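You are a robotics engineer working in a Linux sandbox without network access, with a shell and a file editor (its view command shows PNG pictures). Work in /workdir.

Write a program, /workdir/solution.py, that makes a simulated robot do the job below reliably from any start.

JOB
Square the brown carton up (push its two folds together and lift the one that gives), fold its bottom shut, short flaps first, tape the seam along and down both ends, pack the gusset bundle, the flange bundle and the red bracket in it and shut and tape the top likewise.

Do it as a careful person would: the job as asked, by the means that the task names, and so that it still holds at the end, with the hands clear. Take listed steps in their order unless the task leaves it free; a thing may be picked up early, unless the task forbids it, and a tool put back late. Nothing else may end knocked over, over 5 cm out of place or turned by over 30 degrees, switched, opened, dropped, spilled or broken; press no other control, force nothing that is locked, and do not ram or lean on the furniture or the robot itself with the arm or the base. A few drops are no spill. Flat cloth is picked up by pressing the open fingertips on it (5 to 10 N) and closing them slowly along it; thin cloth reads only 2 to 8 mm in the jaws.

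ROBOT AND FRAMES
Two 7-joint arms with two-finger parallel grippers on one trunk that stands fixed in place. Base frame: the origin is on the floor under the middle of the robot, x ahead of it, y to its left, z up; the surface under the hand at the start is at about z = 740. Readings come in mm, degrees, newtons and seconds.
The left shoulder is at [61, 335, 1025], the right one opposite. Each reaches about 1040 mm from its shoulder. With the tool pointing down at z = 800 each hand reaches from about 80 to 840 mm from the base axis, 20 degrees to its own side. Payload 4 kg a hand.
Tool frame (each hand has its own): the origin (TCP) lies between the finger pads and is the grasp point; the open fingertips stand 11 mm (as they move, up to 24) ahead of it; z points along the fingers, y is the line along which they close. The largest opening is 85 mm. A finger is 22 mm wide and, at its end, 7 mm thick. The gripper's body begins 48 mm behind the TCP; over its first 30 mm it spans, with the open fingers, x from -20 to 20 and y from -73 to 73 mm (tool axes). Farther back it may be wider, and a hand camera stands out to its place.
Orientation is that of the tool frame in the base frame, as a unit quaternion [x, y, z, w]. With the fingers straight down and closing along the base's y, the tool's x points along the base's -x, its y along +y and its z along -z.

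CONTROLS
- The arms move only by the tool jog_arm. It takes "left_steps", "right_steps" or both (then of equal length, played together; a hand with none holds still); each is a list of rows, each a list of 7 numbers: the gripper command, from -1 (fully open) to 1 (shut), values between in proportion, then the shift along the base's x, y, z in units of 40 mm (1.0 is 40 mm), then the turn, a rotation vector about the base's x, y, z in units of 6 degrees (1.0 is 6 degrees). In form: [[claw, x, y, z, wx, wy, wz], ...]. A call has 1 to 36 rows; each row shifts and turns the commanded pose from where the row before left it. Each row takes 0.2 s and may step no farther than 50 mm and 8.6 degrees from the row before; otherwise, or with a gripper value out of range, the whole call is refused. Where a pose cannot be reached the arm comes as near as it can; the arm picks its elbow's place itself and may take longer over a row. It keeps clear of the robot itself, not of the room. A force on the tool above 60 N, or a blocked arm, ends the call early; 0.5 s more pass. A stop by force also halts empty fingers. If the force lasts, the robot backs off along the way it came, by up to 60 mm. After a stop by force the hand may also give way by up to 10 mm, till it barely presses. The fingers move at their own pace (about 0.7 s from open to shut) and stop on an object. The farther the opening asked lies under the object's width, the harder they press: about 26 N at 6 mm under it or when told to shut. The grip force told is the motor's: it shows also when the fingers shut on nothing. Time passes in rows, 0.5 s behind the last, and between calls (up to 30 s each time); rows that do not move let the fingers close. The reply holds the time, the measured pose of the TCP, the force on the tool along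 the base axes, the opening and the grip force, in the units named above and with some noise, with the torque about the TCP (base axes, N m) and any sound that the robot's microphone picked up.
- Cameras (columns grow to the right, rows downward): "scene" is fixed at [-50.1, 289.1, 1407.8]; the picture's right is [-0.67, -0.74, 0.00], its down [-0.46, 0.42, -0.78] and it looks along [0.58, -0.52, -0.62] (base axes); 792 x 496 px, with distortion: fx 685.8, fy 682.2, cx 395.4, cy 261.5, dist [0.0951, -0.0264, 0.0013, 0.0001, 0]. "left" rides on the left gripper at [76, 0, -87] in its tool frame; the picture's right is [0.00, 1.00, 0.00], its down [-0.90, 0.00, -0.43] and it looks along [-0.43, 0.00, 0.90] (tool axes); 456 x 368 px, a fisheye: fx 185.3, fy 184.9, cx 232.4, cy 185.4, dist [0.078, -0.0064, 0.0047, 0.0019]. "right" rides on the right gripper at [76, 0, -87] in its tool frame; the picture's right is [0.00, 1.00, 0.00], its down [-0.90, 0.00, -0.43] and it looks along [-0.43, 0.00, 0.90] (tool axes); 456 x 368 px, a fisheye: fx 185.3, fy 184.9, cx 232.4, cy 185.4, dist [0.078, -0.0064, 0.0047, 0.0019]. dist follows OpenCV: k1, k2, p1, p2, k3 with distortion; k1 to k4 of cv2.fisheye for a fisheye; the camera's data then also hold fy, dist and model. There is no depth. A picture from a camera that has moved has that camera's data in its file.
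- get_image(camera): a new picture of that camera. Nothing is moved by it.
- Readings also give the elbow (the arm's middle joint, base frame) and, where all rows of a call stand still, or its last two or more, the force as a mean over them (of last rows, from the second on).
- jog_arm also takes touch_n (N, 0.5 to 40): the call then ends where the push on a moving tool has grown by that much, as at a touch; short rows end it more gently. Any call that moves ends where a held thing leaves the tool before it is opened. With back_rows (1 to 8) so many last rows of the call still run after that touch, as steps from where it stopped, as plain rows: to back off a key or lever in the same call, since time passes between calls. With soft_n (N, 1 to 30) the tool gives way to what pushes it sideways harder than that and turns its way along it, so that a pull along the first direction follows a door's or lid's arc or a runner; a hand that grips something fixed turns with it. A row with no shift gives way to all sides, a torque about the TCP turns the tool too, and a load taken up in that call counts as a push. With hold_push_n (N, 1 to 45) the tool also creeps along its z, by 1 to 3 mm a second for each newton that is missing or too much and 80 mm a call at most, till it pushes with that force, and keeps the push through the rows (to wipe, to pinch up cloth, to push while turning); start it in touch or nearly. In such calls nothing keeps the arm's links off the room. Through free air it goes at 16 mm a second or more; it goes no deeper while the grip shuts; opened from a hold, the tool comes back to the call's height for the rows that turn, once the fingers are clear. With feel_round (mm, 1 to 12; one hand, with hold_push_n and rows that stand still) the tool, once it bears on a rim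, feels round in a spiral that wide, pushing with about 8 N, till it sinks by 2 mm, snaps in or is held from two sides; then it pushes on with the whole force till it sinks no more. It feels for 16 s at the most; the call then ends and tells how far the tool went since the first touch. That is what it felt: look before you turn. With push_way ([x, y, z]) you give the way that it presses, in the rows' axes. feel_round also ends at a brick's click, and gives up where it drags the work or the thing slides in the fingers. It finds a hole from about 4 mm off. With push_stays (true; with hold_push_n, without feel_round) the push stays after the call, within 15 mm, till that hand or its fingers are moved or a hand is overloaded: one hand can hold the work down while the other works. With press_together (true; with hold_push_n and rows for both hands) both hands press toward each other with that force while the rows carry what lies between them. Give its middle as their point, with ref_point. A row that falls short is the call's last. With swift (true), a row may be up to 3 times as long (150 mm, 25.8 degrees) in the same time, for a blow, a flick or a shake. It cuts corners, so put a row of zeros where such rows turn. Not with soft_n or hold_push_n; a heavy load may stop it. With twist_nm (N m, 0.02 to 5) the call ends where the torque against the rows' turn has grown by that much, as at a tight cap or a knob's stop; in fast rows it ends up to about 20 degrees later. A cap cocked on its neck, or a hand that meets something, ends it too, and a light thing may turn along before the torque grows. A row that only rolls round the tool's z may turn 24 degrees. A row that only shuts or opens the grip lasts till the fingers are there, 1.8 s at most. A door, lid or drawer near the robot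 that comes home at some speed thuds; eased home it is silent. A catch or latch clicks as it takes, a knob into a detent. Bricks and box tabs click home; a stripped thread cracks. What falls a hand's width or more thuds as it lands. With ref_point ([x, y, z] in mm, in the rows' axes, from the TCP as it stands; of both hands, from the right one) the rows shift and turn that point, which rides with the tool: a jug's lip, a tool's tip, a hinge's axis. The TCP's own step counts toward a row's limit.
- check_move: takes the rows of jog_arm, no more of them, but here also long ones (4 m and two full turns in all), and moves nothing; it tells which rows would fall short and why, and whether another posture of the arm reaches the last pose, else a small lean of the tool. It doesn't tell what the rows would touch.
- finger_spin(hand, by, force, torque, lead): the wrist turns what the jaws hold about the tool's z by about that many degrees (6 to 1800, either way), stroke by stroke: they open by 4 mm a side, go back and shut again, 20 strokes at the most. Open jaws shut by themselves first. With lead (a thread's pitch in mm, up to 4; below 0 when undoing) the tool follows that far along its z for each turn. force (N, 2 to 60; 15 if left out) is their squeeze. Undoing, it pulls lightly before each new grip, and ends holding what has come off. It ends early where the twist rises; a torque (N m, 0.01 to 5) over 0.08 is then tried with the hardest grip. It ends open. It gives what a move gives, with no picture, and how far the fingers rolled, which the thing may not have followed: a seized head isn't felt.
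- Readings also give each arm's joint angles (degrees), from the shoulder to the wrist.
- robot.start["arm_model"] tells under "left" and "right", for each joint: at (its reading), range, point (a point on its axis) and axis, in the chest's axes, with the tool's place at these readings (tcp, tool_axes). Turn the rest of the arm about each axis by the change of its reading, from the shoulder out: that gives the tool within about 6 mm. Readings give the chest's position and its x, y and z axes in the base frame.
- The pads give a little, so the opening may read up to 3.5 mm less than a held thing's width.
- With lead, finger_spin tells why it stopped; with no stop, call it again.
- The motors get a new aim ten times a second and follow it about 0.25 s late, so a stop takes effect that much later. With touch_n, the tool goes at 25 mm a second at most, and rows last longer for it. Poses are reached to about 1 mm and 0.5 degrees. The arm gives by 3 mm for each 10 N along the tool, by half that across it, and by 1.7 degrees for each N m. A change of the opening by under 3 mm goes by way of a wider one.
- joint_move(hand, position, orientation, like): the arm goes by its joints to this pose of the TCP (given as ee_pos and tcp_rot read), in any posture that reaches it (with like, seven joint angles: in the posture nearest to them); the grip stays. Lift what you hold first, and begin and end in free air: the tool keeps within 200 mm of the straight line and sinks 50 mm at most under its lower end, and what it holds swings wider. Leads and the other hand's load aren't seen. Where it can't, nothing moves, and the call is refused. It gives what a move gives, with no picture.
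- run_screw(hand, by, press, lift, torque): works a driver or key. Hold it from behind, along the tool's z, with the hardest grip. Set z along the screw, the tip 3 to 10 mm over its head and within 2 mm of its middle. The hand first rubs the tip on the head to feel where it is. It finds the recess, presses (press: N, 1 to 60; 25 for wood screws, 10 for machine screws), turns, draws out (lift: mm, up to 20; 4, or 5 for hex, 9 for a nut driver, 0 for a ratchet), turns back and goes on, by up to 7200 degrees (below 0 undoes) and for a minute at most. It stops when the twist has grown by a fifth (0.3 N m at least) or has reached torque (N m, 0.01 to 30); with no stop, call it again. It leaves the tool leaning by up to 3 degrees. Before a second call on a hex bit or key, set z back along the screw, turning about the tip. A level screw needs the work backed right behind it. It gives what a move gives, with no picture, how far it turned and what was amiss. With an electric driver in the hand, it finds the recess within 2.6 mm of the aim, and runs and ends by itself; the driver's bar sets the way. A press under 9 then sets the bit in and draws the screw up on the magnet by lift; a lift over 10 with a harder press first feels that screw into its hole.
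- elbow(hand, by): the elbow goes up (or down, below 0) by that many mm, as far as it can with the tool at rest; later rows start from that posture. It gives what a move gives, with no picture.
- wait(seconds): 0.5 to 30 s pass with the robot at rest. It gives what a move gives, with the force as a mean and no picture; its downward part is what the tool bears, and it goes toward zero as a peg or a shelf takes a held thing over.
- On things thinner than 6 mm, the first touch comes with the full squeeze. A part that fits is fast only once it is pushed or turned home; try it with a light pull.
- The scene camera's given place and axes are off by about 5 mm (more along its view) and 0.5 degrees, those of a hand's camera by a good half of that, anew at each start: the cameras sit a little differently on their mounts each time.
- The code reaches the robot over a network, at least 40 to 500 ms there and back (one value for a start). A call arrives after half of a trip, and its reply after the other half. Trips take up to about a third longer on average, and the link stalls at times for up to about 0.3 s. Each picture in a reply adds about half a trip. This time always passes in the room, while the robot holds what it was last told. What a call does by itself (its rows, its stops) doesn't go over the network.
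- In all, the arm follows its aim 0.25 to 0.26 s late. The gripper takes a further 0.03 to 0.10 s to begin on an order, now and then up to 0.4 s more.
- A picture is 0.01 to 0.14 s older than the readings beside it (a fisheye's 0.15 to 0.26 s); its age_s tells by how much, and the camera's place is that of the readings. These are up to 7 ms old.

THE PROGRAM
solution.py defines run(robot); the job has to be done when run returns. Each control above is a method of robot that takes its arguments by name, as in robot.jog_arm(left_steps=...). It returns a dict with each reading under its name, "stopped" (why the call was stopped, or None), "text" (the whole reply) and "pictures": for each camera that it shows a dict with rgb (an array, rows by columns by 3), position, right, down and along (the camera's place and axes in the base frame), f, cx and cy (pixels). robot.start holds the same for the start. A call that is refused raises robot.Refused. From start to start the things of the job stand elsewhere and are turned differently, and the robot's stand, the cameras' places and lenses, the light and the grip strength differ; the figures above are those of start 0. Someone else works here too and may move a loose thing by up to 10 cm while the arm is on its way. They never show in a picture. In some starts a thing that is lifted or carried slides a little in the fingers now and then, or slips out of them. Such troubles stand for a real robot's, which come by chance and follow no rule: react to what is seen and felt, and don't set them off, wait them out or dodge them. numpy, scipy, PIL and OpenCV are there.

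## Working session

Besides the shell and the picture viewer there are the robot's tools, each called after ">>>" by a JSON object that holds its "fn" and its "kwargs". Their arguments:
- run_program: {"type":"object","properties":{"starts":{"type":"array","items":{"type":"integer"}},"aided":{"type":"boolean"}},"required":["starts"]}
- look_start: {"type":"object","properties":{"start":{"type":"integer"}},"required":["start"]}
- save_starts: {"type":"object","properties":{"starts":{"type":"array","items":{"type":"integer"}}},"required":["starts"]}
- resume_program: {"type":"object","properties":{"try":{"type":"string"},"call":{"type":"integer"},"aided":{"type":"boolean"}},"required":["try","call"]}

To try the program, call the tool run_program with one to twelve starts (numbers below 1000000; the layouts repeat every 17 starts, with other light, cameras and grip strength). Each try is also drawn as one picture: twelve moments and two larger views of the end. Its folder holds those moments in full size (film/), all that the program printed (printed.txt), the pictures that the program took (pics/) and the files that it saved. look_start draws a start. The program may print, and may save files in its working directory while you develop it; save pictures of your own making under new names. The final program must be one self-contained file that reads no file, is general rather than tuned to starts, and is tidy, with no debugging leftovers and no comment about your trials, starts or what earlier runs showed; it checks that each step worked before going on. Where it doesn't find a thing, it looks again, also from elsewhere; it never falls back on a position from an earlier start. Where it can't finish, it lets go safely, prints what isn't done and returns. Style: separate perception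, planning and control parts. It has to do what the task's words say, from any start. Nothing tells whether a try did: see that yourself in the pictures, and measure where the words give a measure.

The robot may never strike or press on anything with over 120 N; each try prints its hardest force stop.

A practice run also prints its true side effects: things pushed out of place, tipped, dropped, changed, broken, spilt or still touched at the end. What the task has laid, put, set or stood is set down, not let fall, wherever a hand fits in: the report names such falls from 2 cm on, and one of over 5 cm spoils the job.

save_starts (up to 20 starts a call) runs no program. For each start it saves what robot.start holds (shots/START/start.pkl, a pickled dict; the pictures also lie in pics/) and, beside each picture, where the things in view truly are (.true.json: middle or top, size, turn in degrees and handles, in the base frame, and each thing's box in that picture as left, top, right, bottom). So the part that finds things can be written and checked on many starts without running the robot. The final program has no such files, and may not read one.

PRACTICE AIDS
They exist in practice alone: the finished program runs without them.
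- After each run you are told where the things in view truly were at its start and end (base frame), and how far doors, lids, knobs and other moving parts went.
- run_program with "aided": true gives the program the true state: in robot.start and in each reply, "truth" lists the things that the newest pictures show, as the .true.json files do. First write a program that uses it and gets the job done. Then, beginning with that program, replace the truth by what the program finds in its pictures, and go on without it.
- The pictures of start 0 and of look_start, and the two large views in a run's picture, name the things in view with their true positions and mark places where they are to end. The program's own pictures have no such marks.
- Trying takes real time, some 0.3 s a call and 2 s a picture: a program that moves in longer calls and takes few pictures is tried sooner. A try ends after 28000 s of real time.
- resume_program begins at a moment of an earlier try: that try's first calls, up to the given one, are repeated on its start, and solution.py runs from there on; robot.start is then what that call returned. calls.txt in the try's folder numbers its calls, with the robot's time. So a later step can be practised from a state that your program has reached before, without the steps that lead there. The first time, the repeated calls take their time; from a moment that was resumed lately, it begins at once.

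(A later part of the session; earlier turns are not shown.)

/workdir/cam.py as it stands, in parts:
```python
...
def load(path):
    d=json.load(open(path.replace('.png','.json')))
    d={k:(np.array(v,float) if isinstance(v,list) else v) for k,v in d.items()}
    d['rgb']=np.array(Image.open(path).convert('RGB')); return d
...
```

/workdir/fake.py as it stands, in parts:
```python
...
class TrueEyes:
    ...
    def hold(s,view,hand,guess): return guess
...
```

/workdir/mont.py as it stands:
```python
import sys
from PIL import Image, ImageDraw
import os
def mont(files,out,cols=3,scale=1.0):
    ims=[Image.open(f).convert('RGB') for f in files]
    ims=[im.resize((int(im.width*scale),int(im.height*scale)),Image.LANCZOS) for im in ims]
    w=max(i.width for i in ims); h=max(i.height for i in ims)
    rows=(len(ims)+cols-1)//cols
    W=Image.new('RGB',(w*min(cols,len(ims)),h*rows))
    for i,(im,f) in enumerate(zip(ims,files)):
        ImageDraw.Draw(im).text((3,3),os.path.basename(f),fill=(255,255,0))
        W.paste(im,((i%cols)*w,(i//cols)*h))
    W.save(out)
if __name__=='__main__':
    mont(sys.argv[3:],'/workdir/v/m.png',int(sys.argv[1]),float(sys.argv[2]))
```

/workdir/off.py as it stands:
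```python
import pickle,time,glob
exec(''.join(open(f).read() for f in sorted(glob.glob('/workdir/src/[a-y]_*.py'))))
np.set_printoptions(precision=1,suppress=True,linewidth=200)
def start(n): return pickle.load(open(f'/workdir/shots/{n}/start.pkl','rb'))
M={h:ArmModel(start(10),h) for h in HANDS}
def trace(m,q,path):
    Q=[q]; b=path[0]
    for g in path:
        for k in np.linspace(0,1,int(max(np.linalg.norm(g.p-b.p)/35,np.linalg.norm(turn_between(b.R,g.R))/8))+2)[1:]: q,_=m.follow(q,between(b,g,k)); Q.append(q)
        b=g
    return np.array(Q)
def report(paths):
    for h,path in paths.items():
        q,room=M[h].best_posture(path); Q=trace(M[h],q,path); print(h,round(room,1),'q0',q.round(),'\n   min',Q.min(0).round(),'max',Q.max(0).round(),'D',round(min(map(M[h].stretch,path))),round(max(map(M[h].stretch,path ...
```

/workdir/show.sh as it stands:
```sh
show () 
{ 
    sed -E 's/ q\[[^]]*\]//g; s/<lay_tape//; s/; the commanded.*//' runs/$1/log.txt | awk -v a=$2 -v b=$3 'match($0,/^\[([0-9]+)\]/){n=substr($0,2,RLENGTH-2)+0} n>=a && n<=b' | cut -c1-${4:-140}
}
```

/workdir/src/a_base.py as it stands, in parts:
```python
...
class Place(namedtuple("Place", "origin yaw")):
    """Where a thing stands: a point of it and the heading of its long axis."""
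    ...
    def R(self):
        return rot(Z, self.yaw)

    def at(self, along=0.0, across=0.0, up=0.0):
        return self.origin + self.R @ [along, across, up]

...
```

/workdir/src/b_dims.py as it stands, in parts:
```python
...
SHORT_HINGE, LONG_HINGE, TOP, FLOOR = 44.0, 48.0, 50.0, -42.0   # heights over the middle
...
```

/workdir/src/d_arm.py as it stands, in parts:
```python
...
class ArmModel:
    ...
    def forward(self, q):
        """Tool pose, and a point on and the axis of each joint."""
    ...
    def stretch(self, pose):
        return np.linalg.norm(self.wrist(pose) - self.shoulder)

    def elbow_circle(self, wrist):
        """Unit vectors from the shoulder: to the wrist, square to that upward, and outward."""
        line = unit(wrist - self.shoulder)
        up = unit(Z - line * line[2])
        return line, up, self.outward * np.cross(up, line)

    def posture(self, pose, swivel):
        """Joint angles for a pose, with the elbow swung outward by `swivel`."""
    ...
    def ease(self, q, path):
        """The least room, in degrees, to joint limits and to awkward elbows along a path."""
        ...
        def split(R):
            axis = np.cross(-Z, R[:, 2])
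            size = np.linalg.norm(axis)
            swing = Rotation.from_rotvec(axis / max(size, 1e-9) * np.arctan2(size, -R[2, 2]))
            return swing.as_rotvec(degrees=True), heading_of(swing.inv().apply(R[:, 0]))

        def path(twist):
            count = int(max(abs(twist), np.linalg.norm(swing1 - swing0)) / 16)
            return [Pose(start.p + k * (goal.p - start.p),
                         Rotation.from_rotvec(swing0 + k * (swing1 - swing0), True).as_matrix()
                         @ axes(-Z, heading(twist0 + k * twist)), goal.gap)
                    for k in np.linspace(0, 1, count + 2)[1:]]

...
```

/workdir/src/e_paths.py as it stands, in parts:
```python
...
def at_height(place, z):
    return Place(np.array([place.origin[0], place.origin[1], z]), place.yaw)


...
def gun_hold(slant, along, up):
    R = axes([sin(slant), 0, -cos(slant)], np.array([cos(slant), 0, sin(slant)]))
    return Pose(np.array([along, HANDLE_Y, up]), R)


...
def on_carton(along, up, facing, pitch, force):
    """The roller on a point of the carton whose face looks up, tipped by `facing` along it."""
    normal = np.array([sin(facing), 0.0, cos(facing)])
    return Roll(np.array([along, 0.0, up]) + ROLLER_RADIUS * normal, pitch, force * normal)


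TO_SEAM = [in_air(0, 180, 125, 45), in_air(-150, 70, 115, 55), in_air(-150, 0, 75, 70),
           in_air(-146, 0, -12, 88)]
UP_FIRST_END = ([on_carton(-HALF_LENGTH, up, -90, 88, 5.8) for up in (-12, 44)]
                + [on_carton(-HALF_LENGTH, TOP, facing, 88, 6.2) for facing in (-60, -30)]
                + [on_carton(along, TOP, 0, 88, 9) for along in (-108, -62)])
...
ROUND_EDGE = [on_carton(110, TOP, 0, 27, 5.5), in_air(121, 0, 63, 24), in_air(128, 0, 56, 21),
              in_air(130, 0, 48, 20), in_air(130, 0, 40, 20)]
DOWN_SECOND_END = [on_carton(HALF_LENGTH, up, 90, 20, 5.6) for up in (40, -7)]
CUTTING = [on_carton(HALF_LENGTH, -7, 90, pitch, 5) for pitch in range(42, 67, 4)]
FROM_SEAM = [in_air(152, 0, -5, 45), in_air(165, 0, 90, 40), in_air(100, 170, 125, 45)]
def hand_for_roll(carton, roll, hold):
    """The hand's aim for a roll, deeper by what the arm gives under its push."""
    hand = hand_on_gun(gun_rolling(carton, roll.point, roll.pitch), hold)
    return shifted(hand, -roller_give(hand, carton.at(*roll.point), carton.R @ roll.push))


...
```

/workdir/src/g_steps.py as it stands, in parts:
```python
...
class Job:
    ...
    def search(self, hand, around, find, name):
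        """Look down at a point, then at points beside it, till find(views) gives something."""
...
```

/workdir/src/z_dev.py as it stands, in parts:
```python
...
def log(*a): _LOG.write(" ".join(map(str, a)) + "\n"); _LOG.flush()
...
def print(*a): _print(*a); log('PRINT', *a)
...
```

```bash
cd /workdir; python3 - <<'EOF'
exec(open('off.py').read())
import re
m=M['right']
def segd(p,a,b):
    t=np.clip((p-a)@(b-a)/((b-a)@(b-a)),0,1); return np.linalg.norm(p-a-t*(b-a)),t
for run,ns in (('055_start1',[120,128,130,131,132,133,389,390,395,398,399,402]),('055_start14',[125,131,134,329,335,337,339]),('055_start0',[382,387,390])):
    L={int(l[1:l.index(']')]):l for l in open(f'runs/{run}/log.txt') if l.startswith('[')}
    for n in ns:
        q=np.array(re.search(r'r \[.*q\[([^]]*)\]',L[n]).group(1).split(),float)
        tool,pts,_=m.forward(q); hold=gun_hold(47,-56,2); gR=tool.R@hold.R.T; gp=tool.p-gR@hold.p
        tail=gp+gR@[-150,-17.5,0]; cam=tool.p+tool.R@[76,0,-87]
        _,up,out=m.elbow_circle(pts[5]); e=pts[3]-m.shoulder
        print(run,n,q,'elbow',pts[3].round(),'wrist',pts[5].round(),'tail',tail.round(),'d',np.round(segd(tail,m.shoulder,pts[3])),'swivel',round(np.degrees(np.arctan2(e@out,e@up))),'LEANT' if 'leant' in L[n] else '')
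import json
for t in json.load(open(glob.glob('shots/14/pics/*right.true.json')[0]))['things']:
    if 'gun' in t['name']: print(t)
EOF
python3 mont.py 3 0.8 runs/055_start1/film/0[6-9]*.png runs/055_start1/film/1*.png
```

```text
055_start1 120 [-128.   38.  -84.  123.  -18.   86.    3.] elbow [-105. -524. 1360.] wrist [ 157. -615. 1212.] tail [ 139. -378. 1133.] d [119.   0.] swivel 45 
055_start1 128 [-132.   57.  -72.  125.   -7.   84.   13.] elbow [-181. -583. 1259.] wrist [  77. -666. 1099.] tail [  84. -419. 1058.] d [76.  0.] swivel 55 LEANT
055_start1 130 [-127.   57.  -74.  128.   -9.   78.   14.] elbow [-158. -603. 1259.] wrist [ 111. -645. 1102.] tail [ 108. -399. 1055.] d [79.  0.] swivel 56 LEANT
055_start1 131 [-127.   56.  -74.  128.   -9.   77.   14.] elbow [-156. -600. 1265.] wrist [ 111. -644. 1106.] tail [ 112. -399. 1053.] d [82.  0.] swivel 55 LEANT
055_start1 132 [-124.   62.  -67.  130.   -3.   70.   16.] elbow [-154. -631. 1228.] wrist [ 109. -642. 1055.] tail [ 114. -397. 1003.] d [84.  0.] swivel 56 LEANT
055_start1 133 [-120.   37.  -78.  126.  -15.   77.    2.] elbow [ -73. -540. 1365.] wrist [ 180. -601. 1189.] tail [ 159. -370. 1092.] d [118.   0.] swivel 42 
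055_start1 389 [ -95.   49. -100.  119.   -1.   69.  -58.] elbow [  20. -641. 1306.] wrist [ 301. -515. 1246.] tail [ 243. -301. 1129.] d [212.   0.] swivel 63 
055_start1 390 [-121.   77. -100.  132.   10.   69.  -36.] elbow [-162. -674. 1126.] wrist [ 146. -607. 1124.] tail [ 131. -368. 1049.] d [82.  0.] swivel 88 LEANT
055_start1 395 [-135.   98.  -90.  128.   21.   84.  -22.] elbow [-244. -617.  973.] wrist [  66. -657. 1006.] tail [  66. -410.  964.] d [80.  0.] swivel 97 LEANT
055_start1 398 [-133.  102.  -84.  129.   28.   81.  -20.] elbow [-230. -625.  944.] wrist [  83. -646.  966.] tail [  78. -399.  923.] d [110.   0.] swivel 96 LEANT
055_start1 399 [-118.   77.  -93.  134.   17.   66.  -38.] elbow [-143. -685. 1126.] wrist [ 158. -600. 1094.] tail [ 136. -365. 1009.] d [83.  0.] swivel 83 LEANT
055_start1 402 [-120.   75.  -94.  133.   16.   70.  -38.] elbow [-153. -675. 1140.] wrist [ 152. -605. 1106.] tail [ 123. -372. 1016.] d [74.  0.] swivel 82 LEANT
055_start14 125 [-124.   45.  -85.  122.  -14.   84.   -1.] elbow [-113. -567. 1327.] wrist [ 167. -628. 1197.] tail [ 140. -390. 1121.] d [119.   0.] swivel 52 
055_start14 131 [-130.   65.  -75.  123.   -1.   86.   11.] elbow [-191. -614. 1208.] wrist [  88. -680. 1080.] tail [  73. -433. 1037.] d [77.  0.] swivel 63 
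055_start14 134 [-126.   68.  -69.  125.    4.   79.   12.] elbow [-176. -638. 1188.] wrist [ 100. -672. 1040.] tail [  85. -426.  993.] d [91.  0.] swivel 61 
055_start14 329 [-119.   56.  -80.  129.   -4.   70.   -4.] elbow [-117. -627. 1265.] wrist [ 164. -618. 1125.] tail [ 143. -381. 1047.] d [97.  0.] swivel 59 
055_start14 335 [-128.   75.  -69.  125.   10.   76.   10.] elbow [-197. -643. 1139.] wrist [  88. -673. 1010.] tail [  85. -428.  959.] d [111.   0.] swivel 66 
055_start14 337 [-125.   79.  -63.  125.   15.   72.   11.] elbow [-184. -663. 1111.] wrist [  96. -668.  967.] tail [  89. -422.  917.] d [138.   0.] swivel 64 
055_start14 339 [-116.   53.  -73.  129.    3.   69.   -6.] elbow [ -95. -625. 1283.] wrist [ 169. -621. 1112.] tail [ 133. -394. 1013.] d [94.  0.] swivel 53 
055_start0 382 [-70.  26.  -1. 129. -24.  88.  51.] elbow [ 118. -505. 1403.] wrist [ 173. -626. 1118.] tail [ 140. -389. 1046.] d [84.  0.] swivel 1 
055_start0 387 [-84.  46.   1. 126. -16.  83.  74.] elbow [  86. -632. 1317.] wrist [  93. -675. 1006.] tail [  76. -429.  959.] d [114.   0.] swivel 0 
055_start0 390 [-82.  53.   0. 126. -18.  76.  75.] elbow [ 101. -664. 1278.] wrist [ 109. -668.  964.] tail [  88. -423.  917.] d [141.   0.] swivel 1 
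{'name': 'red tape gun', 'centre': [482.0, -471.0, 769.0], 'size': [307.0, 125.0, 58.0], 'yaw': -6.0, 'tilt': 0, 'foot_top_z': [740.0, 798.0], 'handles': [[387.0, -479.0, 769.0]], 'box': [48, 40, 133, 201]}
```

View /workdir/v/m.png

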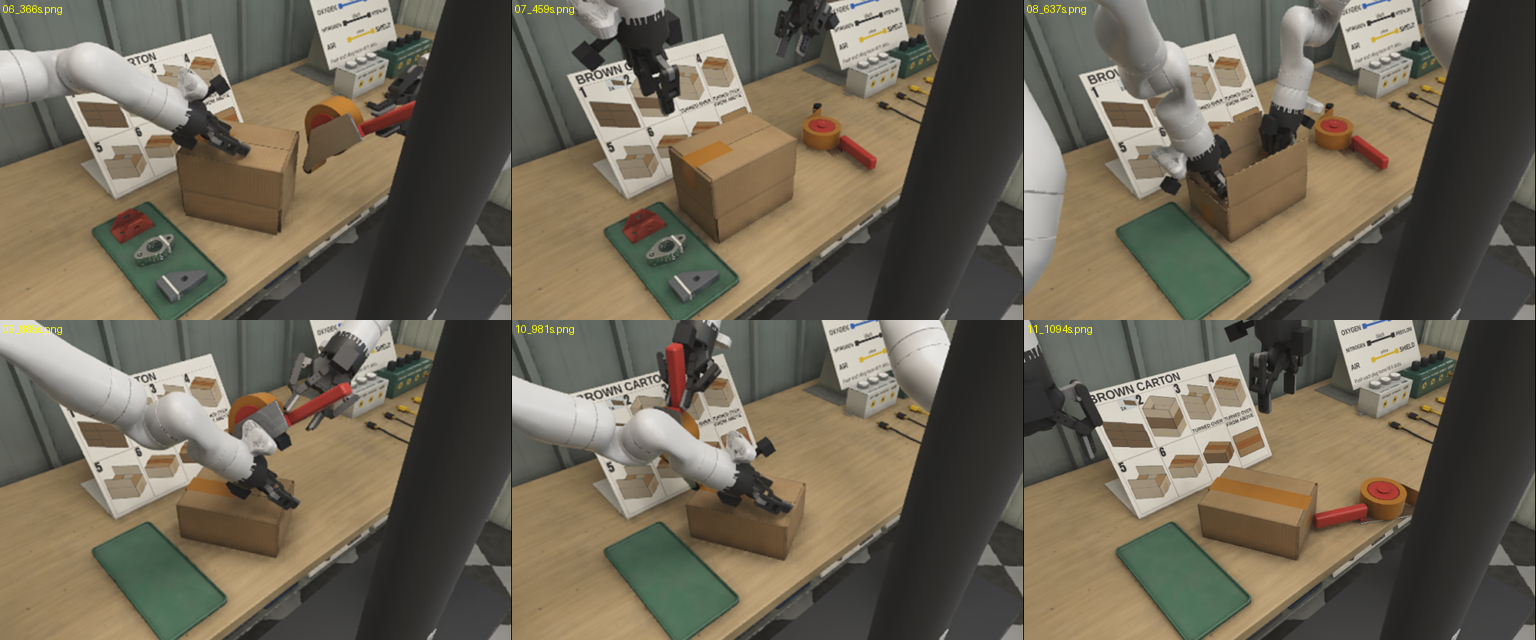

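```bash
cd /workdir; cat > /tmp/opt.py <<'EOF'
exec(open('/workdir/off.py').read())
import sys
m=M['right']; hold=gun_hold(47,-56,2)
def segd(p,a,b):
    t=np.clip((p-a)@(b-a)/((b-a)@(b-a)),0,1); return np.linalg.norm(p-a-t*(b-a))
rolls=TO_SEAM+UP_FIRST_END+[on_carton(a,TOP,0,p,8) for a,p in ((20,85),(106,75),(106,55),(106,35))]+ROUND_EDGE+DOWN_SECOND_END+CUTTING[::3]+FROM_SEAM
def ev(spot):
    out=[]
    for z in (864,790):
        c=at_height(spot,z); path=[hand_for_roll(c,r,hold) for r in rolls]
        for sw in (10,35):
            q=m.posture(path[0],sw); room=m.ease(q,path); Q=trace(m,q,path); d=1e9
            for q in Q[::2]:
                tool,pts,_=m.forward(q); gR=tool.R@hold.R.T; gp=tool.p-gR@hold.p
                d=min(d,segd(gp+gR@[-150,-17.5,0],m.shoulder,pts[3]))
            out.append((round(room),round(d),round(Q[:,5].max()),round(np.abs(Q[:,1]).min())))
    return out
for x,y,yaw in [(412,-215,-148),(425,-215,-140),(425,-235,-140),(440,-215,-140),(425,-235,-145),(425,-255,-145),(415,-235,-135),(430,-215,-135),(415,-255,-140),(440,-235,-148),(420,-255,-150),(410,-235,-130)]:
    s=Place(np.array([x,y,0.]),yaw); cs=np.array([s.at(a*114,b*79) for a in(1,-1) for b in(1,-1)])
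    print((x,y,yaw),ev(s),'x',cs[:,0].min().round(),cs[:,0].max().round(),'y',cs[:,1].min().round(),cs[:,1].max().round(),'roll',s.at(-146-113,0)[:2].round())
EOF
python3 /tmp/opt.py
```

```text
(412, -215, -148) [(-5, 58, 122, 4), (4, 66, 113, 7), (6, 67, 111, 10), (14, 73, 103, 15)] x 273.0 551.0 y -342.0 -88.0 roll [632. -78.]
(425, -215, -140) [(-9, 103, 126, 11), (0, 113, 117, 15), (2, 113, 115, 17), (10, 120, 107, 22)] x 287.0 563.0 y -349.0 -81.0 roll [623. -49.]
(425, -235, -140) [(-11, 113, 128, 13), (-3, 123, 120, 17), (0, 124, 117, 18), (7, 130, 110, 23)] x 287.0 563.0 y -369.0 -101.0 roll [623. -69.]
(440, -215, -140) [(-9, 111, 126, 13), (0, 123, 117, 17), (1, 122, 116, 18), (10, 130, 107, 23)] x 302.0 578.0 y -349.0 -81.0 roll [638. -49.]
(425, -235, -145) [(-8, 92, 125, 9), (1, 101, 116, 13), (3, 101, 114, 15), (11, 108, 106, 20)] x 286.0 564.0 y -365.0 -105.0 roll [637. -86.]
(425, -255, -145) [(-9, 103, 126, 11), (-1, 112, 118, 15), (1, 113, 116, 16), (9, 119, 108, 21)] x 286.0 564.0 y -385.0 -125.0 roll [ 637. -106.]
(415, -235, -135) [(-11, 126, 131, 15), (-7, 134, 124, 20), (-4, 140, 121, 20), (3, 145, 114, 25)] x 279.0 551.0 y -371.0 -99.0 roll [598. -52.]
(430, -215, -135) [(-12, 125, 129, 15), (-4, 136, 121, 20), (-2, 138, 119, 20), (5, 145, 112, 25)] x 294.0 566.0 y -351.0 -79.0 roll [613. -32.]
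(415, -255, -140) [(-10, 118, 130, 14), (-5, 126, 122, 18), (-2, 131, 119, 18), (5, 135, 112, 23)] x 277.0 553.0 y -389.0 -121.0 roll [613. -89.]
(440, -235, -148) [(-6, 85, 123, 9), (3, 96, 114, 13), (5, 96, 112, 14), (13, 104, 104, 19)] x 301.0 579.0 y -362.0 -108.0 roll [660. -98.]
(420, -255, -150) [(-7, 79, 124, 7), (2, 87, 115, 11), (4, 87, 113, 13), (12, 93, 105, 18)] x 282.0 558.0 y -380.0 -130.0 roll [ 644. -126.]
(410, -235, -130) [(-12, 140, 135, 18), (-11, 147, 128, 22), (-8, 157, 125, 22), (-1, 160, 118, 27)] x 276.0 544.0 y -373.0 -97.0 roll [576. -37.]
```

```bash
cd /workdir; cat > /tmp/opt2.py <<'EOF'
exec(open('/tmp/opt.py').read().split('for x,y,yaw')[0])
c=at_height(Place(np.array([428,-222,0.]),-141),864)
for sw in (35,55):
    path=[hand_for_roll(c,r,hold) for r in rolls]; q=m.posture(path[0],sw); b=path[0]
    for r,g in zip(rolls,path):
        q=trace(m,q,[b,g])[-1]; b=g; tool,pts,_=m.forward(q); _,up,out=m.elbow_circle(pts[5]); e=pts[3]-m.shoulder
        print(r.point.round(),r.pitch,q.round(),round(np.degrees(np.arctan2(e@out,e@up))),round(m.stretch(g)))
EOF
python3 /tmp/opt2.py
```

```text
[  0. 180. 125.] 45 [-66.  43. -50.  66. -24. 107. -17.] 36 614
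[-150.   70.  115.] 55 [-42.  37. -49.  68. -26.  92. -38.] 32 608
[-150.    0.   75.] 70 [-25.  38. -44.  64. -21.  92. -56.] 30 622
[-146.    0.  -12.] 88 [ -8.  53. -36.  44. -13. 103. -71.] 32 680
[-126.    0.  -12.] 88 [-11.  50. -37.  52. -13. 100. -69.] 30 660
[-126.    0.   44.] 88 [-10.  49. -37.  43. -15. 108. -74.] 31 683
[-124.    0.   56.] 88 [ -9.  48. -37.  41. -15. 110. -75.] 32 688
[-120.    0.   60.] 88 [ -9.  48. -37.  41. -15. 110. -75.] 32 689
[-108.    0.   62.] 88 [-10.  47. -38.  43. -15. 109. -74.] 31 683
[-62.   0.  62.] 88 [-17.  41. -39.  55. -16. 106. -70.] 29 651
[20.  0. 62.] 85 [-32.  31. -42.  74. -19. 102. -58.] 24 586
[106.   0.  62.] 75 [-58.  18. -44.  93. -23. 102. -31.] 16 507
[106.   0.  62.] 55 [-80.  16. -42. 106. -26. 101.   3.] 13 444
[106.   0.  62.] 35 [-93.  27. -39. 114. -23.  98.  29.] 19 401
[110.   0.  62.] 27 [-97.  34. -38. 115. -20.  96.  38.] 22 393
[121.   0.  63.] 24 [-99.  36. -38. 115. -19.  97.  41.] 23 396
[128.   0.  56.] 21 [-100.   40.  -37.  115.  -16.   96.   44.] 24 396
[130.   0.  48.] 20 [-100.   42.  -36.  115.  -15.   95.   45.] 25 396
[130.   0.  40.] 20 [-100.   44.  -36.  115.  -15.   94.   45.] 25 394
[126.   0.  40.] 20 [-100.   43.  -37.  116.  -16.   93.   45.] 25 392
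[126.   0.  -7.] 20 [-98.  50. -34. 116. -13.  87.  46.] 26 388
[126.   0.  -7.] 42 [-88.  28. -37. 117. -20.  89.  25.] 18 388
[126.   0.  -7.] 54 [-78.  21. -38. 113. -22.  91.   9.] 15 407
[126.   0.  -7.] 66 [-67.  19. -39. 107. -22.  92.  -9.] 14 437
[152.   0.  -5.] 45 [-89.  26. -35. 115. -17.  93.  25.] 17 396
[165.   0.  90.] 40 [-96.  20. -36. 107. -20. 110.  28.] 14 437
[100. 170. 125.] 45 [-72.  37. -35.  70. -27. 117.  -2.] 24 600
[  0. 180. 125.] 45 [-72.  51. -72.  65. -11. 103. -29.] 56 614
[-150.   70.  115.] 55 [-48.  44. -67.  68. -13.  88. -48.] 48 608
[-150.    0.   75.] 70 [-31.  43. -61.  64. -10.  90. -64.] 44 622
[-146.    0.  -12.] 88 [-11.  56. -50.  44.  -3. 102. -77.] 44 680
[-126.    0.  -12.] 88 [-15.  53. -51.  52.  -3.  99. -75.] 43 660
[-126.    0.   44.] 88 [-13.  52. -51.  43.  -5. 107. -79.] 44 683
[-124.    0.   56.] 88 [-12.  51. -52.  41.  -5. 109. -80.] 44 688
[-120.    0.   60.] 88 [-12.  51. -52.  40.  -5. 109. -80.] 44 689
[-108.    0.   62.] 88 [-14.  50. -52.  43.  -5. 108. -80.] 44 683
[-62.   0.  62.] 88 [-22.  45. -54.  55.  -7. 104. -77.] 42 651
[20.  0. 62.] 85 [-40.  36. -59.  74. -11.  99. -67.] 37 586
[106.   0.  62.] 75 [-71.  27. -68.  92. -16.  98. -43.] 31 507
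[106.   0.  62.] 55 [-99.  30. -76. 105. -18.  94. -16.] 35 444
[106.   0.  62.] 35 [-111.   45.  -75.  113.  -13.   88.    3.] 48 401
[110.   0.  62.] 27 [-114.   53.  -73.  115.  -10.   88.   10.] 53 393
[121.   0.  63.] 24 [-116.   55.  -72.  114.   -9.   89.   12.] 54 396
[128.   0.  56.] 21 [-117.   59.  -71.  114.   -6.   89.   14.] 56 396
[130.   0.  48.] 20 [-117.   61.  -70.  114.   -5.   89.   15.] 57 396
[130.   0.  40.] 20 [-116.   62.  -69.  115.   -4.   88.   16.] 57 394
[126.   0.  40.] 20 [-116.   62.  -69.  115.   -5.   87.   15.] 57 392
[126.   0.  -7.] 20 [-114.   67.  -65.  116.    0.   83.   17.] 57 388
[126.   0.  -7.] 42 [-106.   45.  -71.  116.   -9.   82.    0.] 46 388
[126.   0.  -7.] 54 [-97.  36. -71. 112. -12.  84. -11.] 38 407
[126.   0.  -7.] 66 [-84.  30. -68. 107. -13.  86. -25.] 33 437
[152.   0.  -5.] 45 [-108.   42.  -70.  114.   -8.   87.    0.] 43 396
[165.   0.  90.] 40 [-117.   38.  -77.  106.  -13.  102.    2.] 44 437
[100. 170. 125.] 45 [-83.  47. -66.  69. -14. 111. -18.] 49 600
```

```bash
cd /workdir; . show.sh; show 055_start0 83 96 170; echo; show 055_start0 183 236 200 | grep -v "search<\|reach_carton<"; show 055_start1 284 296 170
```

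```text
[83] descend<take_gun 263s | r [494 -705 774] F[-0.1 0.8 0.4] g45/0 
[84] grip_lightly<take_gun 265s | r [494 -705 774] F[0.3 0.2 -0.1] g22/8 
[85] take_gun<tape 268s | r [535 -693 865] F[-0.3 0.4 -4. ] g22/8 
[86] take_gun<tape 270s | r [535 -694 865] F[0.1 -0.1 -3.5] g22/26 
[87] take_gun<tape 272s | r [534 -694 985] F[0.1 0. 0.9] g0/19 !! stopped in row 9 (right hand): the held thing left the tool
[88] put_gun_back<tape 274s | r [493 -705 912] F[0.2 0.6 0.4] g0/20 
[89] put_gun_back<tape 276s | r [493 -705 788] F[0. -0.3 0.4] g0/20 
[90] put_gun_back<tape 277s | r [494 -705 770] F[-0.1 0.7 0.9] g0/20 
[91] put_gun_back<tape 279s | r [494 -705 770] F[0.1 0. 0.2] g20/0 
[92] put_gun_back<tape 281s | r [494 -705 772] F[0.4 -1.3 0.1] g20/0 
[93] put_gun_back<tape 284s | r [494 -705 772] F[-1. 1.6 -0.6] g45/0 
[94] put_gun_back<tape 286s | r [472 -712 839] F[0. -0.1 -0.1] g45/0 
PRINT Trying to tape the bottom: a hand was stopped (stopped in row 9 (right hand): the held thing left the tool
[95] back_off 288s | r [469 -713 1076] F[-0.6 -0.5 0.1] g45/0 
=== step 4 tape the bottom from call 95
[96] search<take_gun 290s | l [399 145 1075] F[0.2 -0.2 -0.1] g85/0 | r [498 -647 1076] F[0.3 -0.2 -0.1] g85/0 
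   gun ([556.0, -702.0, 769.0], 32.0, 0)

   carton (Place(origin=array([ 440. , -195.5,  864. ]), yaw=np.float64(-87.94542711907431)), Shape(lying=False, shear=88.4, short=96.45, long=90.55))
[190] descend<clamp 526s | l [438 -38 874] F[0.1 0.2 -0.3] g55/0 | r [451 -353 877] F[0.2 0.1 0.5] g55/0 
[191] clamp<carry 529s | l [440 -61 873] F[-2.4 12.5 -0.3] g57/3 | r [452 -332 878] F[2.4 -12.3 -1. ] g56/3 
[192] carry<turn_over 530s | l [440 -60 899] F[-0.5 2.5 1.4] g55/0 | r [451 -332 902] F[-0.4 -2.5 1.1] g55/0 !! stopped in row 3 (left hand): the held thing left the tool
PRINT Trying to turn it over: a hand was stopped (stopped in row 3 (left hand): the held thing left the tool
[193] back_off 532s | l [441 -61 1075] F[0.1 0.7 0. ] g55/0 | r [450 -332 1075] F[0.7 0.1 -0.1] g55/0 
=== step 5 turn it over from call 193
   carton (Place(origin=array([ 427.5, -196.5,  864. ]), yaw=np.float64(-87.6888685472386)), Shape(lying=False, shear=88.4, short=95.85, long=90.55))
[200] descend<clamp 545s | l [424 -39 878] F[0.5 1. -1.1] g55/0 | r [440 -356 875] F[0. 0. -0.1] g55/0 
[201] clamp<carry 548s | l [426 -62 877] F[-1.6 12.5 0.9] g56/3 | r [440 -333 876] F[1.5 -13.4 -0.7] g56/3 
[202] carry<turn_over 553s | l [439 -62 927] F[0.3 2.2 -1.4] g55/0 | r [443 -329 928] F[0.8 -1. -0.6] g54/1 !! stopped in row 23 (left hand): the held thing left the tool
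PRINT Trying to turn it over: a hand was stopped (stopped in row 23 (left hand): the held thing left the tool
[203] back_off 555s | l [441 -60 1075] F[0.7 -0.1 0.9] g55/0 | r [442 -327 1074] F[-0.8 0.3 0.4] g55/0 
=== step 5 turn it over from call 203
   carton (Place(origin=array([ 377.5, -197. ,  864. ]), yaw=np.float64(-96.93434890126956)), Shape(lying=False, shear=88.4, short=95.4, long=90.45))
   carton (Place(origin=array([ 377.5, -197. ,  864. ]), yaw=np.float64(-96.93434890126956)), Shape(lying=False, shear=88.4, short=95.4, long=90.45))
   carton (Place(origin=array([ 377.5, -197. ,  864. ]), yaw=np.float64(-96.93434890126956)), Shape(lying=False, shear=88.4, short=95.4, long=90.45))
[217] descend<clamp 583s | l [390 -53 902] F[0.3 0. 0.3] g55/0 | r [362 -340 902] F[0.3 0. -0.3] g56/0 
[218] clamp<slide_to 586s | l [388 -70 903] F[-1.7 10.6 3.8] g56/1 | r [367 -322 902] F[1. -10.8 0.1] g56/2 
[219] slide_to<reach_carton 589s | l [435 -69 903] F[-3.7 11. 3.4] g56/2 | r [444 -322 904] F[2.3 -11. 0. ] g56/2 
[220] slide_to<reach_carton 591s | l [435 -53 904] F[0.6 -0.9 -0.8] g55/0 | r [443 -338 904] F[-0.1 0.2 -0.3] g55/0 
[221] slide_to<reach_carton 593s | l [436 -44 996] F[0.9 -0.8 -0.2] g55/0 | r [444 -346 1000] F[-0.3 0.3 -0.3] g55/0 
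   carton (Place(origin=array([ 440., -195.,  864.]), yaw=np.float64(-90.0)), Shape(lying=False, shear=88.4, short=95.4, long=90.45))
[230] descend<clamp 612s | l [444 -37 876] F[0.1 -0.4 0.1] g55/0 | r [445 -353 878] F[0.1 -0.3 -0.1] g55/0 
[231] clamp<carry 615s | l [446 -59 877] F[-1.9 11. 2.8] g56/3 | r [447 -330 876] F[1.1 -11.1 -0.6] g56/2 
[232] carry<turn_over 623s | l [443 -62 926] F[-0.4 15. -0.8] g56/5 | r [441 -328 927] F[-0.2 -14.6 0.6] g56/4 
[233] carry<turn_over 630s | l [447 -59 807] F[0.1 10.6 -1.1] g56/3 | r [446 -330 811] F[-0.7 -11.1 -0.2] g56/2 
[234] carry<turn_over 631s | l [447 -60 802] F[0. 11.5 3.7] g56/4 | r [446 -330 803] F[-0.8 -12.2 1.7] g57/2 
[235] carry<turn_over 632s | l [443 -58 802] F[0. 0. 0.7] g55/0 | r [445 -333 803] F[-0.4 0.4 0.2] g55/0 !! stopped in row 3 (left hand): the held thing left the tool
[236] carry<turn_over 634s | l [445 -33 803] F[-0.6 0.9 -0.2] g55/0 | r [445 -357 802] F[0. -0.1 -0.3] g55/0 
[284] descend<take_gun 767s | r [402 -550 773] F[-0.2 0.5 0.4] g45/0 
[285] grip_lightly<take_gun 769s | r [402 -550 773] F[-0.8 0.7 3.3] g22/12 
[286] take_gun<tape 772s | r [441 -557 866] F[0.3 0.2 -4. ] g22/13 
[287] take_gun<tape 774s | r [441 -558 866] F[-0.6 -0.2 -4.5] g22/41 
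[288] take_gun<tape 776s | r [441 -557 985] F[0.1 -0.1 0. ] g0/33 !! stopped in row 9 (right hand): the held thing left the tool
[289] put_gun_back<tape 778s | r [401 -548 913] F[0.2 0.4 -0.6] g0/33 
[290] put_gun_back<tape 781s | r [401 -549 788] F[0.2 -0.3 0.2] g0/33 
[291] put_gun_back<tape 782s | r [401 -549 772] F[-0.2 -0.3 0.2] g0/33 
[292] put_gun_back<tape 784s | r [401 -549 772] F[-0.1 0. 0.5] g20/0 
[293] put_gun_back<tape 786s | r [401 -549 773] F[0.1 -0.1 -0.2] g20/0 
[294] put_gun_back<tape 788s | r [401 -549 773] F[1. 1.4 0. ] g45/0 
[295] put_gun_back<tape 791s | r [377 -544 838] F[0.3 -0.3 -0.6] g45/0 
PRINT Trying to tape the top: a hand was stopped (stopped in row 9 (right hand): the held thing left the tool
[296] back_off 793s | r [377 -542 1074] F[-0.9 1.1 0.2] g45/0 
=== step 11 tape the top from call 296
```

```bash
cd /workdir; ls; wc -l src/*.py; cat src/a_base.py src/b_dims.py src/c_see.py
```

```text
__pycache__
build.sh
cam.py
crop.py
dev.py
ds.py
fake.py
fakeall.sh
kin.py
lay.py
lg.sh
lgs.sh
mont.py
off.py
pics
runs
shots
show.sh
sm.sh
solution.py
src
st.py
start0
sweep.py
t.py
tp.py
v
  115 src/a_base.py
   40 src/b_dims.py
   12 src/c_see.py
  133 src/d_arm.py
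  242 src/e_paths.py
  189 src/f_control.py
  366 src/g_steps.py
  106 src/z_dev.py
 1203 total
"""Erect a flat carton, tape its bottom, pack three goods in it, then shut and tape its top.

Parts: geometry helpers and dimensions, perception (pictures to poses), planning (poses to
hand paths and arm postures), control (paths to robot calls) and the steps of the job.
Lengths are in mm, angles in degrees, forces in N; poses are in the robot's base frame.
"""
from collections import namedtuple
from functools import partial
from itertools import product

import cv2
import numpy as np
from scipy import ndimage, optimize
from scipy.spatial.transform import Rotation

# =============================================================================================
# Geometry
# =============================================================================================
X, Y, Z = np.eye(3)
HANDS = ("left", "right")
END = {"left": -1, "right": 1}      # the end of the carton's long axis that each hand serves

Pose = namedtuple("Pose", "p R gap", defaults=[None])    # gap: opening asked for, None to keep


class Trouble(Exception):
    """A step of the job did not work."""


def sin(deg):
    return np.sin(np.radians(deg))


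def cos(deg):
    return np.cos(np.radians(deg))


def unit(v):
    return np.asarray(v, float) / np.linalg.norm(v)


def heading(deg):
    return np.array([cos(deg), sin(deg), 0.0])


def heading_of(v):
    return np.degrees(np.arctan2(v[1], v[0]))


def nearest_turn(angle, to, period=360):
    """The angle, changed by whole periods to lie as near to `to` as it can."""
    return to + (angle - to + period / 2) % period - period / 2


def rot(axis, deg):
    x, y, z = axis
    k = np.array([[0, -z, y], [z, 0, -x], [-y, x, 0]])
    return np.eye(3) + sin(deg) * k + (1 - cos(deg)) * k @ k


def turn_between(r0, r1):
    """Rotation vector in degrees that takes the axes r0 to r1."""
    return Rotation.from_matrix(r1 @ r0.T).as_rotvec(degrees=True)


def axes(z, x):
    """Axes with this z, and their x as near to the given one as it can be."""
    z = unit(z)
    x = unit(x - z * (x @ z))
    return np.column_stack([x, np.cross(z, x), z])


def placed(point, R, local, gap=None):
    """Hand pose that puts the tool-frame point `local` at `point`."""
    return Pose(point - R @ np.asarray(local, float), R, gap)


def shifted(pose, by):
    return pose._replace(p=pose.p + by)


def between(a, b, k):
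    turn = Rotation.from_rotvec(k * turn_between(a.R, b.R), degrees=True).as_matrix()
    return Pose(a.p + k * (b.p - a.p), turn @ a.R, b.gap)


class Place(namedtuple("Place", "origin yaw")):
    """Where a thing stands: a point of it and the heading of its long axis."""

    @property
    def along(self):
        return heading(self.yaw)

    @property
    def across(self):
        return heading(self.yaw + 90)

    @property
    def R(self):
        return rot(Z, self.yaw)

    def at(self, along=0.0, across=0.0, up=0.0):
        return self.origin + self.R @ [along, across, up]

    def local(self, point):
        return (point - self.origin) @ self.R

    def moved(self, along=0.0, across=0.0, up=0.0):
        return Place(self.at(along, across, up), self.yaw)

    def agrees(self, other, mm, deg):
        return (np.linalg.norm(self.origin - other.origin) < mm
                and abs(nearest_turn(self.yaw - other.yaw, 0)) < deg)


# =============================================================================================
# Dimensions
# =============================================================================================
BENCH = 740.0
CLEAR_HEIGHT = 1075.0       # hands at this height pass over everything on the bench
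CARRY_HEIGHT = 990.0        # a good held at this height passes over the upright carton
FINGER_HALF = 11.0          # half the width of a finger
FULL_GAP = 85.0

# The carton, between the middles of its boards. Its long axis points to the right hand's end.
# While it lies on a wall, its Place is on the bench under that wall's middle; once it stands,
# its Place is the middle of its body.
LENGTH, WIDTH, BOARD, FLAP = 220.0, 150.0, 4.0, 76.0
HALF_LENGTH, HALF_WIDTH = 114.0, 79.0               # to the outer faces
SHORT_HINGE, LONG_HINGE, TOP, FLOOR = 44.0, 48.0, 50.0, -42.0   # heights over the middle
ON_FLAPS, UPRIGHT = BENCH + LONG_HINGE + FLAP, BENCH + TOP      # heights of the middle

# lying: on a wall, else standing; shear: angle between neighbouring walls;
# short, long: how far the upper flaps are folded in.
Shape = namedtuple("Shape", "lying shear short long", defaults=[90.0, 0.0, 0.0])
FLAT, OPEN = Shape(True, 2.0), Shape(False)

# Where both arms reach well: to fold, pack and turn over, and to run the gun along the seam.
FOLDING_SPOT = Place(np.array([440.0, -195.0, 0.0]), -90.0)
TAPING_SPOT = Place(np.array([412.0, -215.0, 0.0]), -148.0)

# The tape gun in its own frame: x along the handle to the roller, z up while it lies.
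GUN_HEIGHT = 29.0
ROLLER, ROLLER_RADIUS = np.array([141.5, -50.5, 0.0]), 12.0
GUN_TIP = np.array([152.0, -50.0, -GUN_HEIGHT])
HANDLE_Y = -17.5

# grip_along, grip_up: where the fingertips take it; slot: its place along the carton.
Good = namedtuple("Good", "name grip_along grip_up slot symmetric")
GOODS = (Good("gusset bundle", -25.0, 5.0, 56.0, False),
         Good("flange bundle", 0.0, 5.0, -52.0, True),
         Good("red bracket", 0.0, 12.0, 2.0, True))
TRAY_TOP = BENCH + 5


# =============================================================================================
# Perception
# =============================================================================================
class View:
    def __init__(self, picture):
        self.picture = picture


class Eyes:
    pass
```

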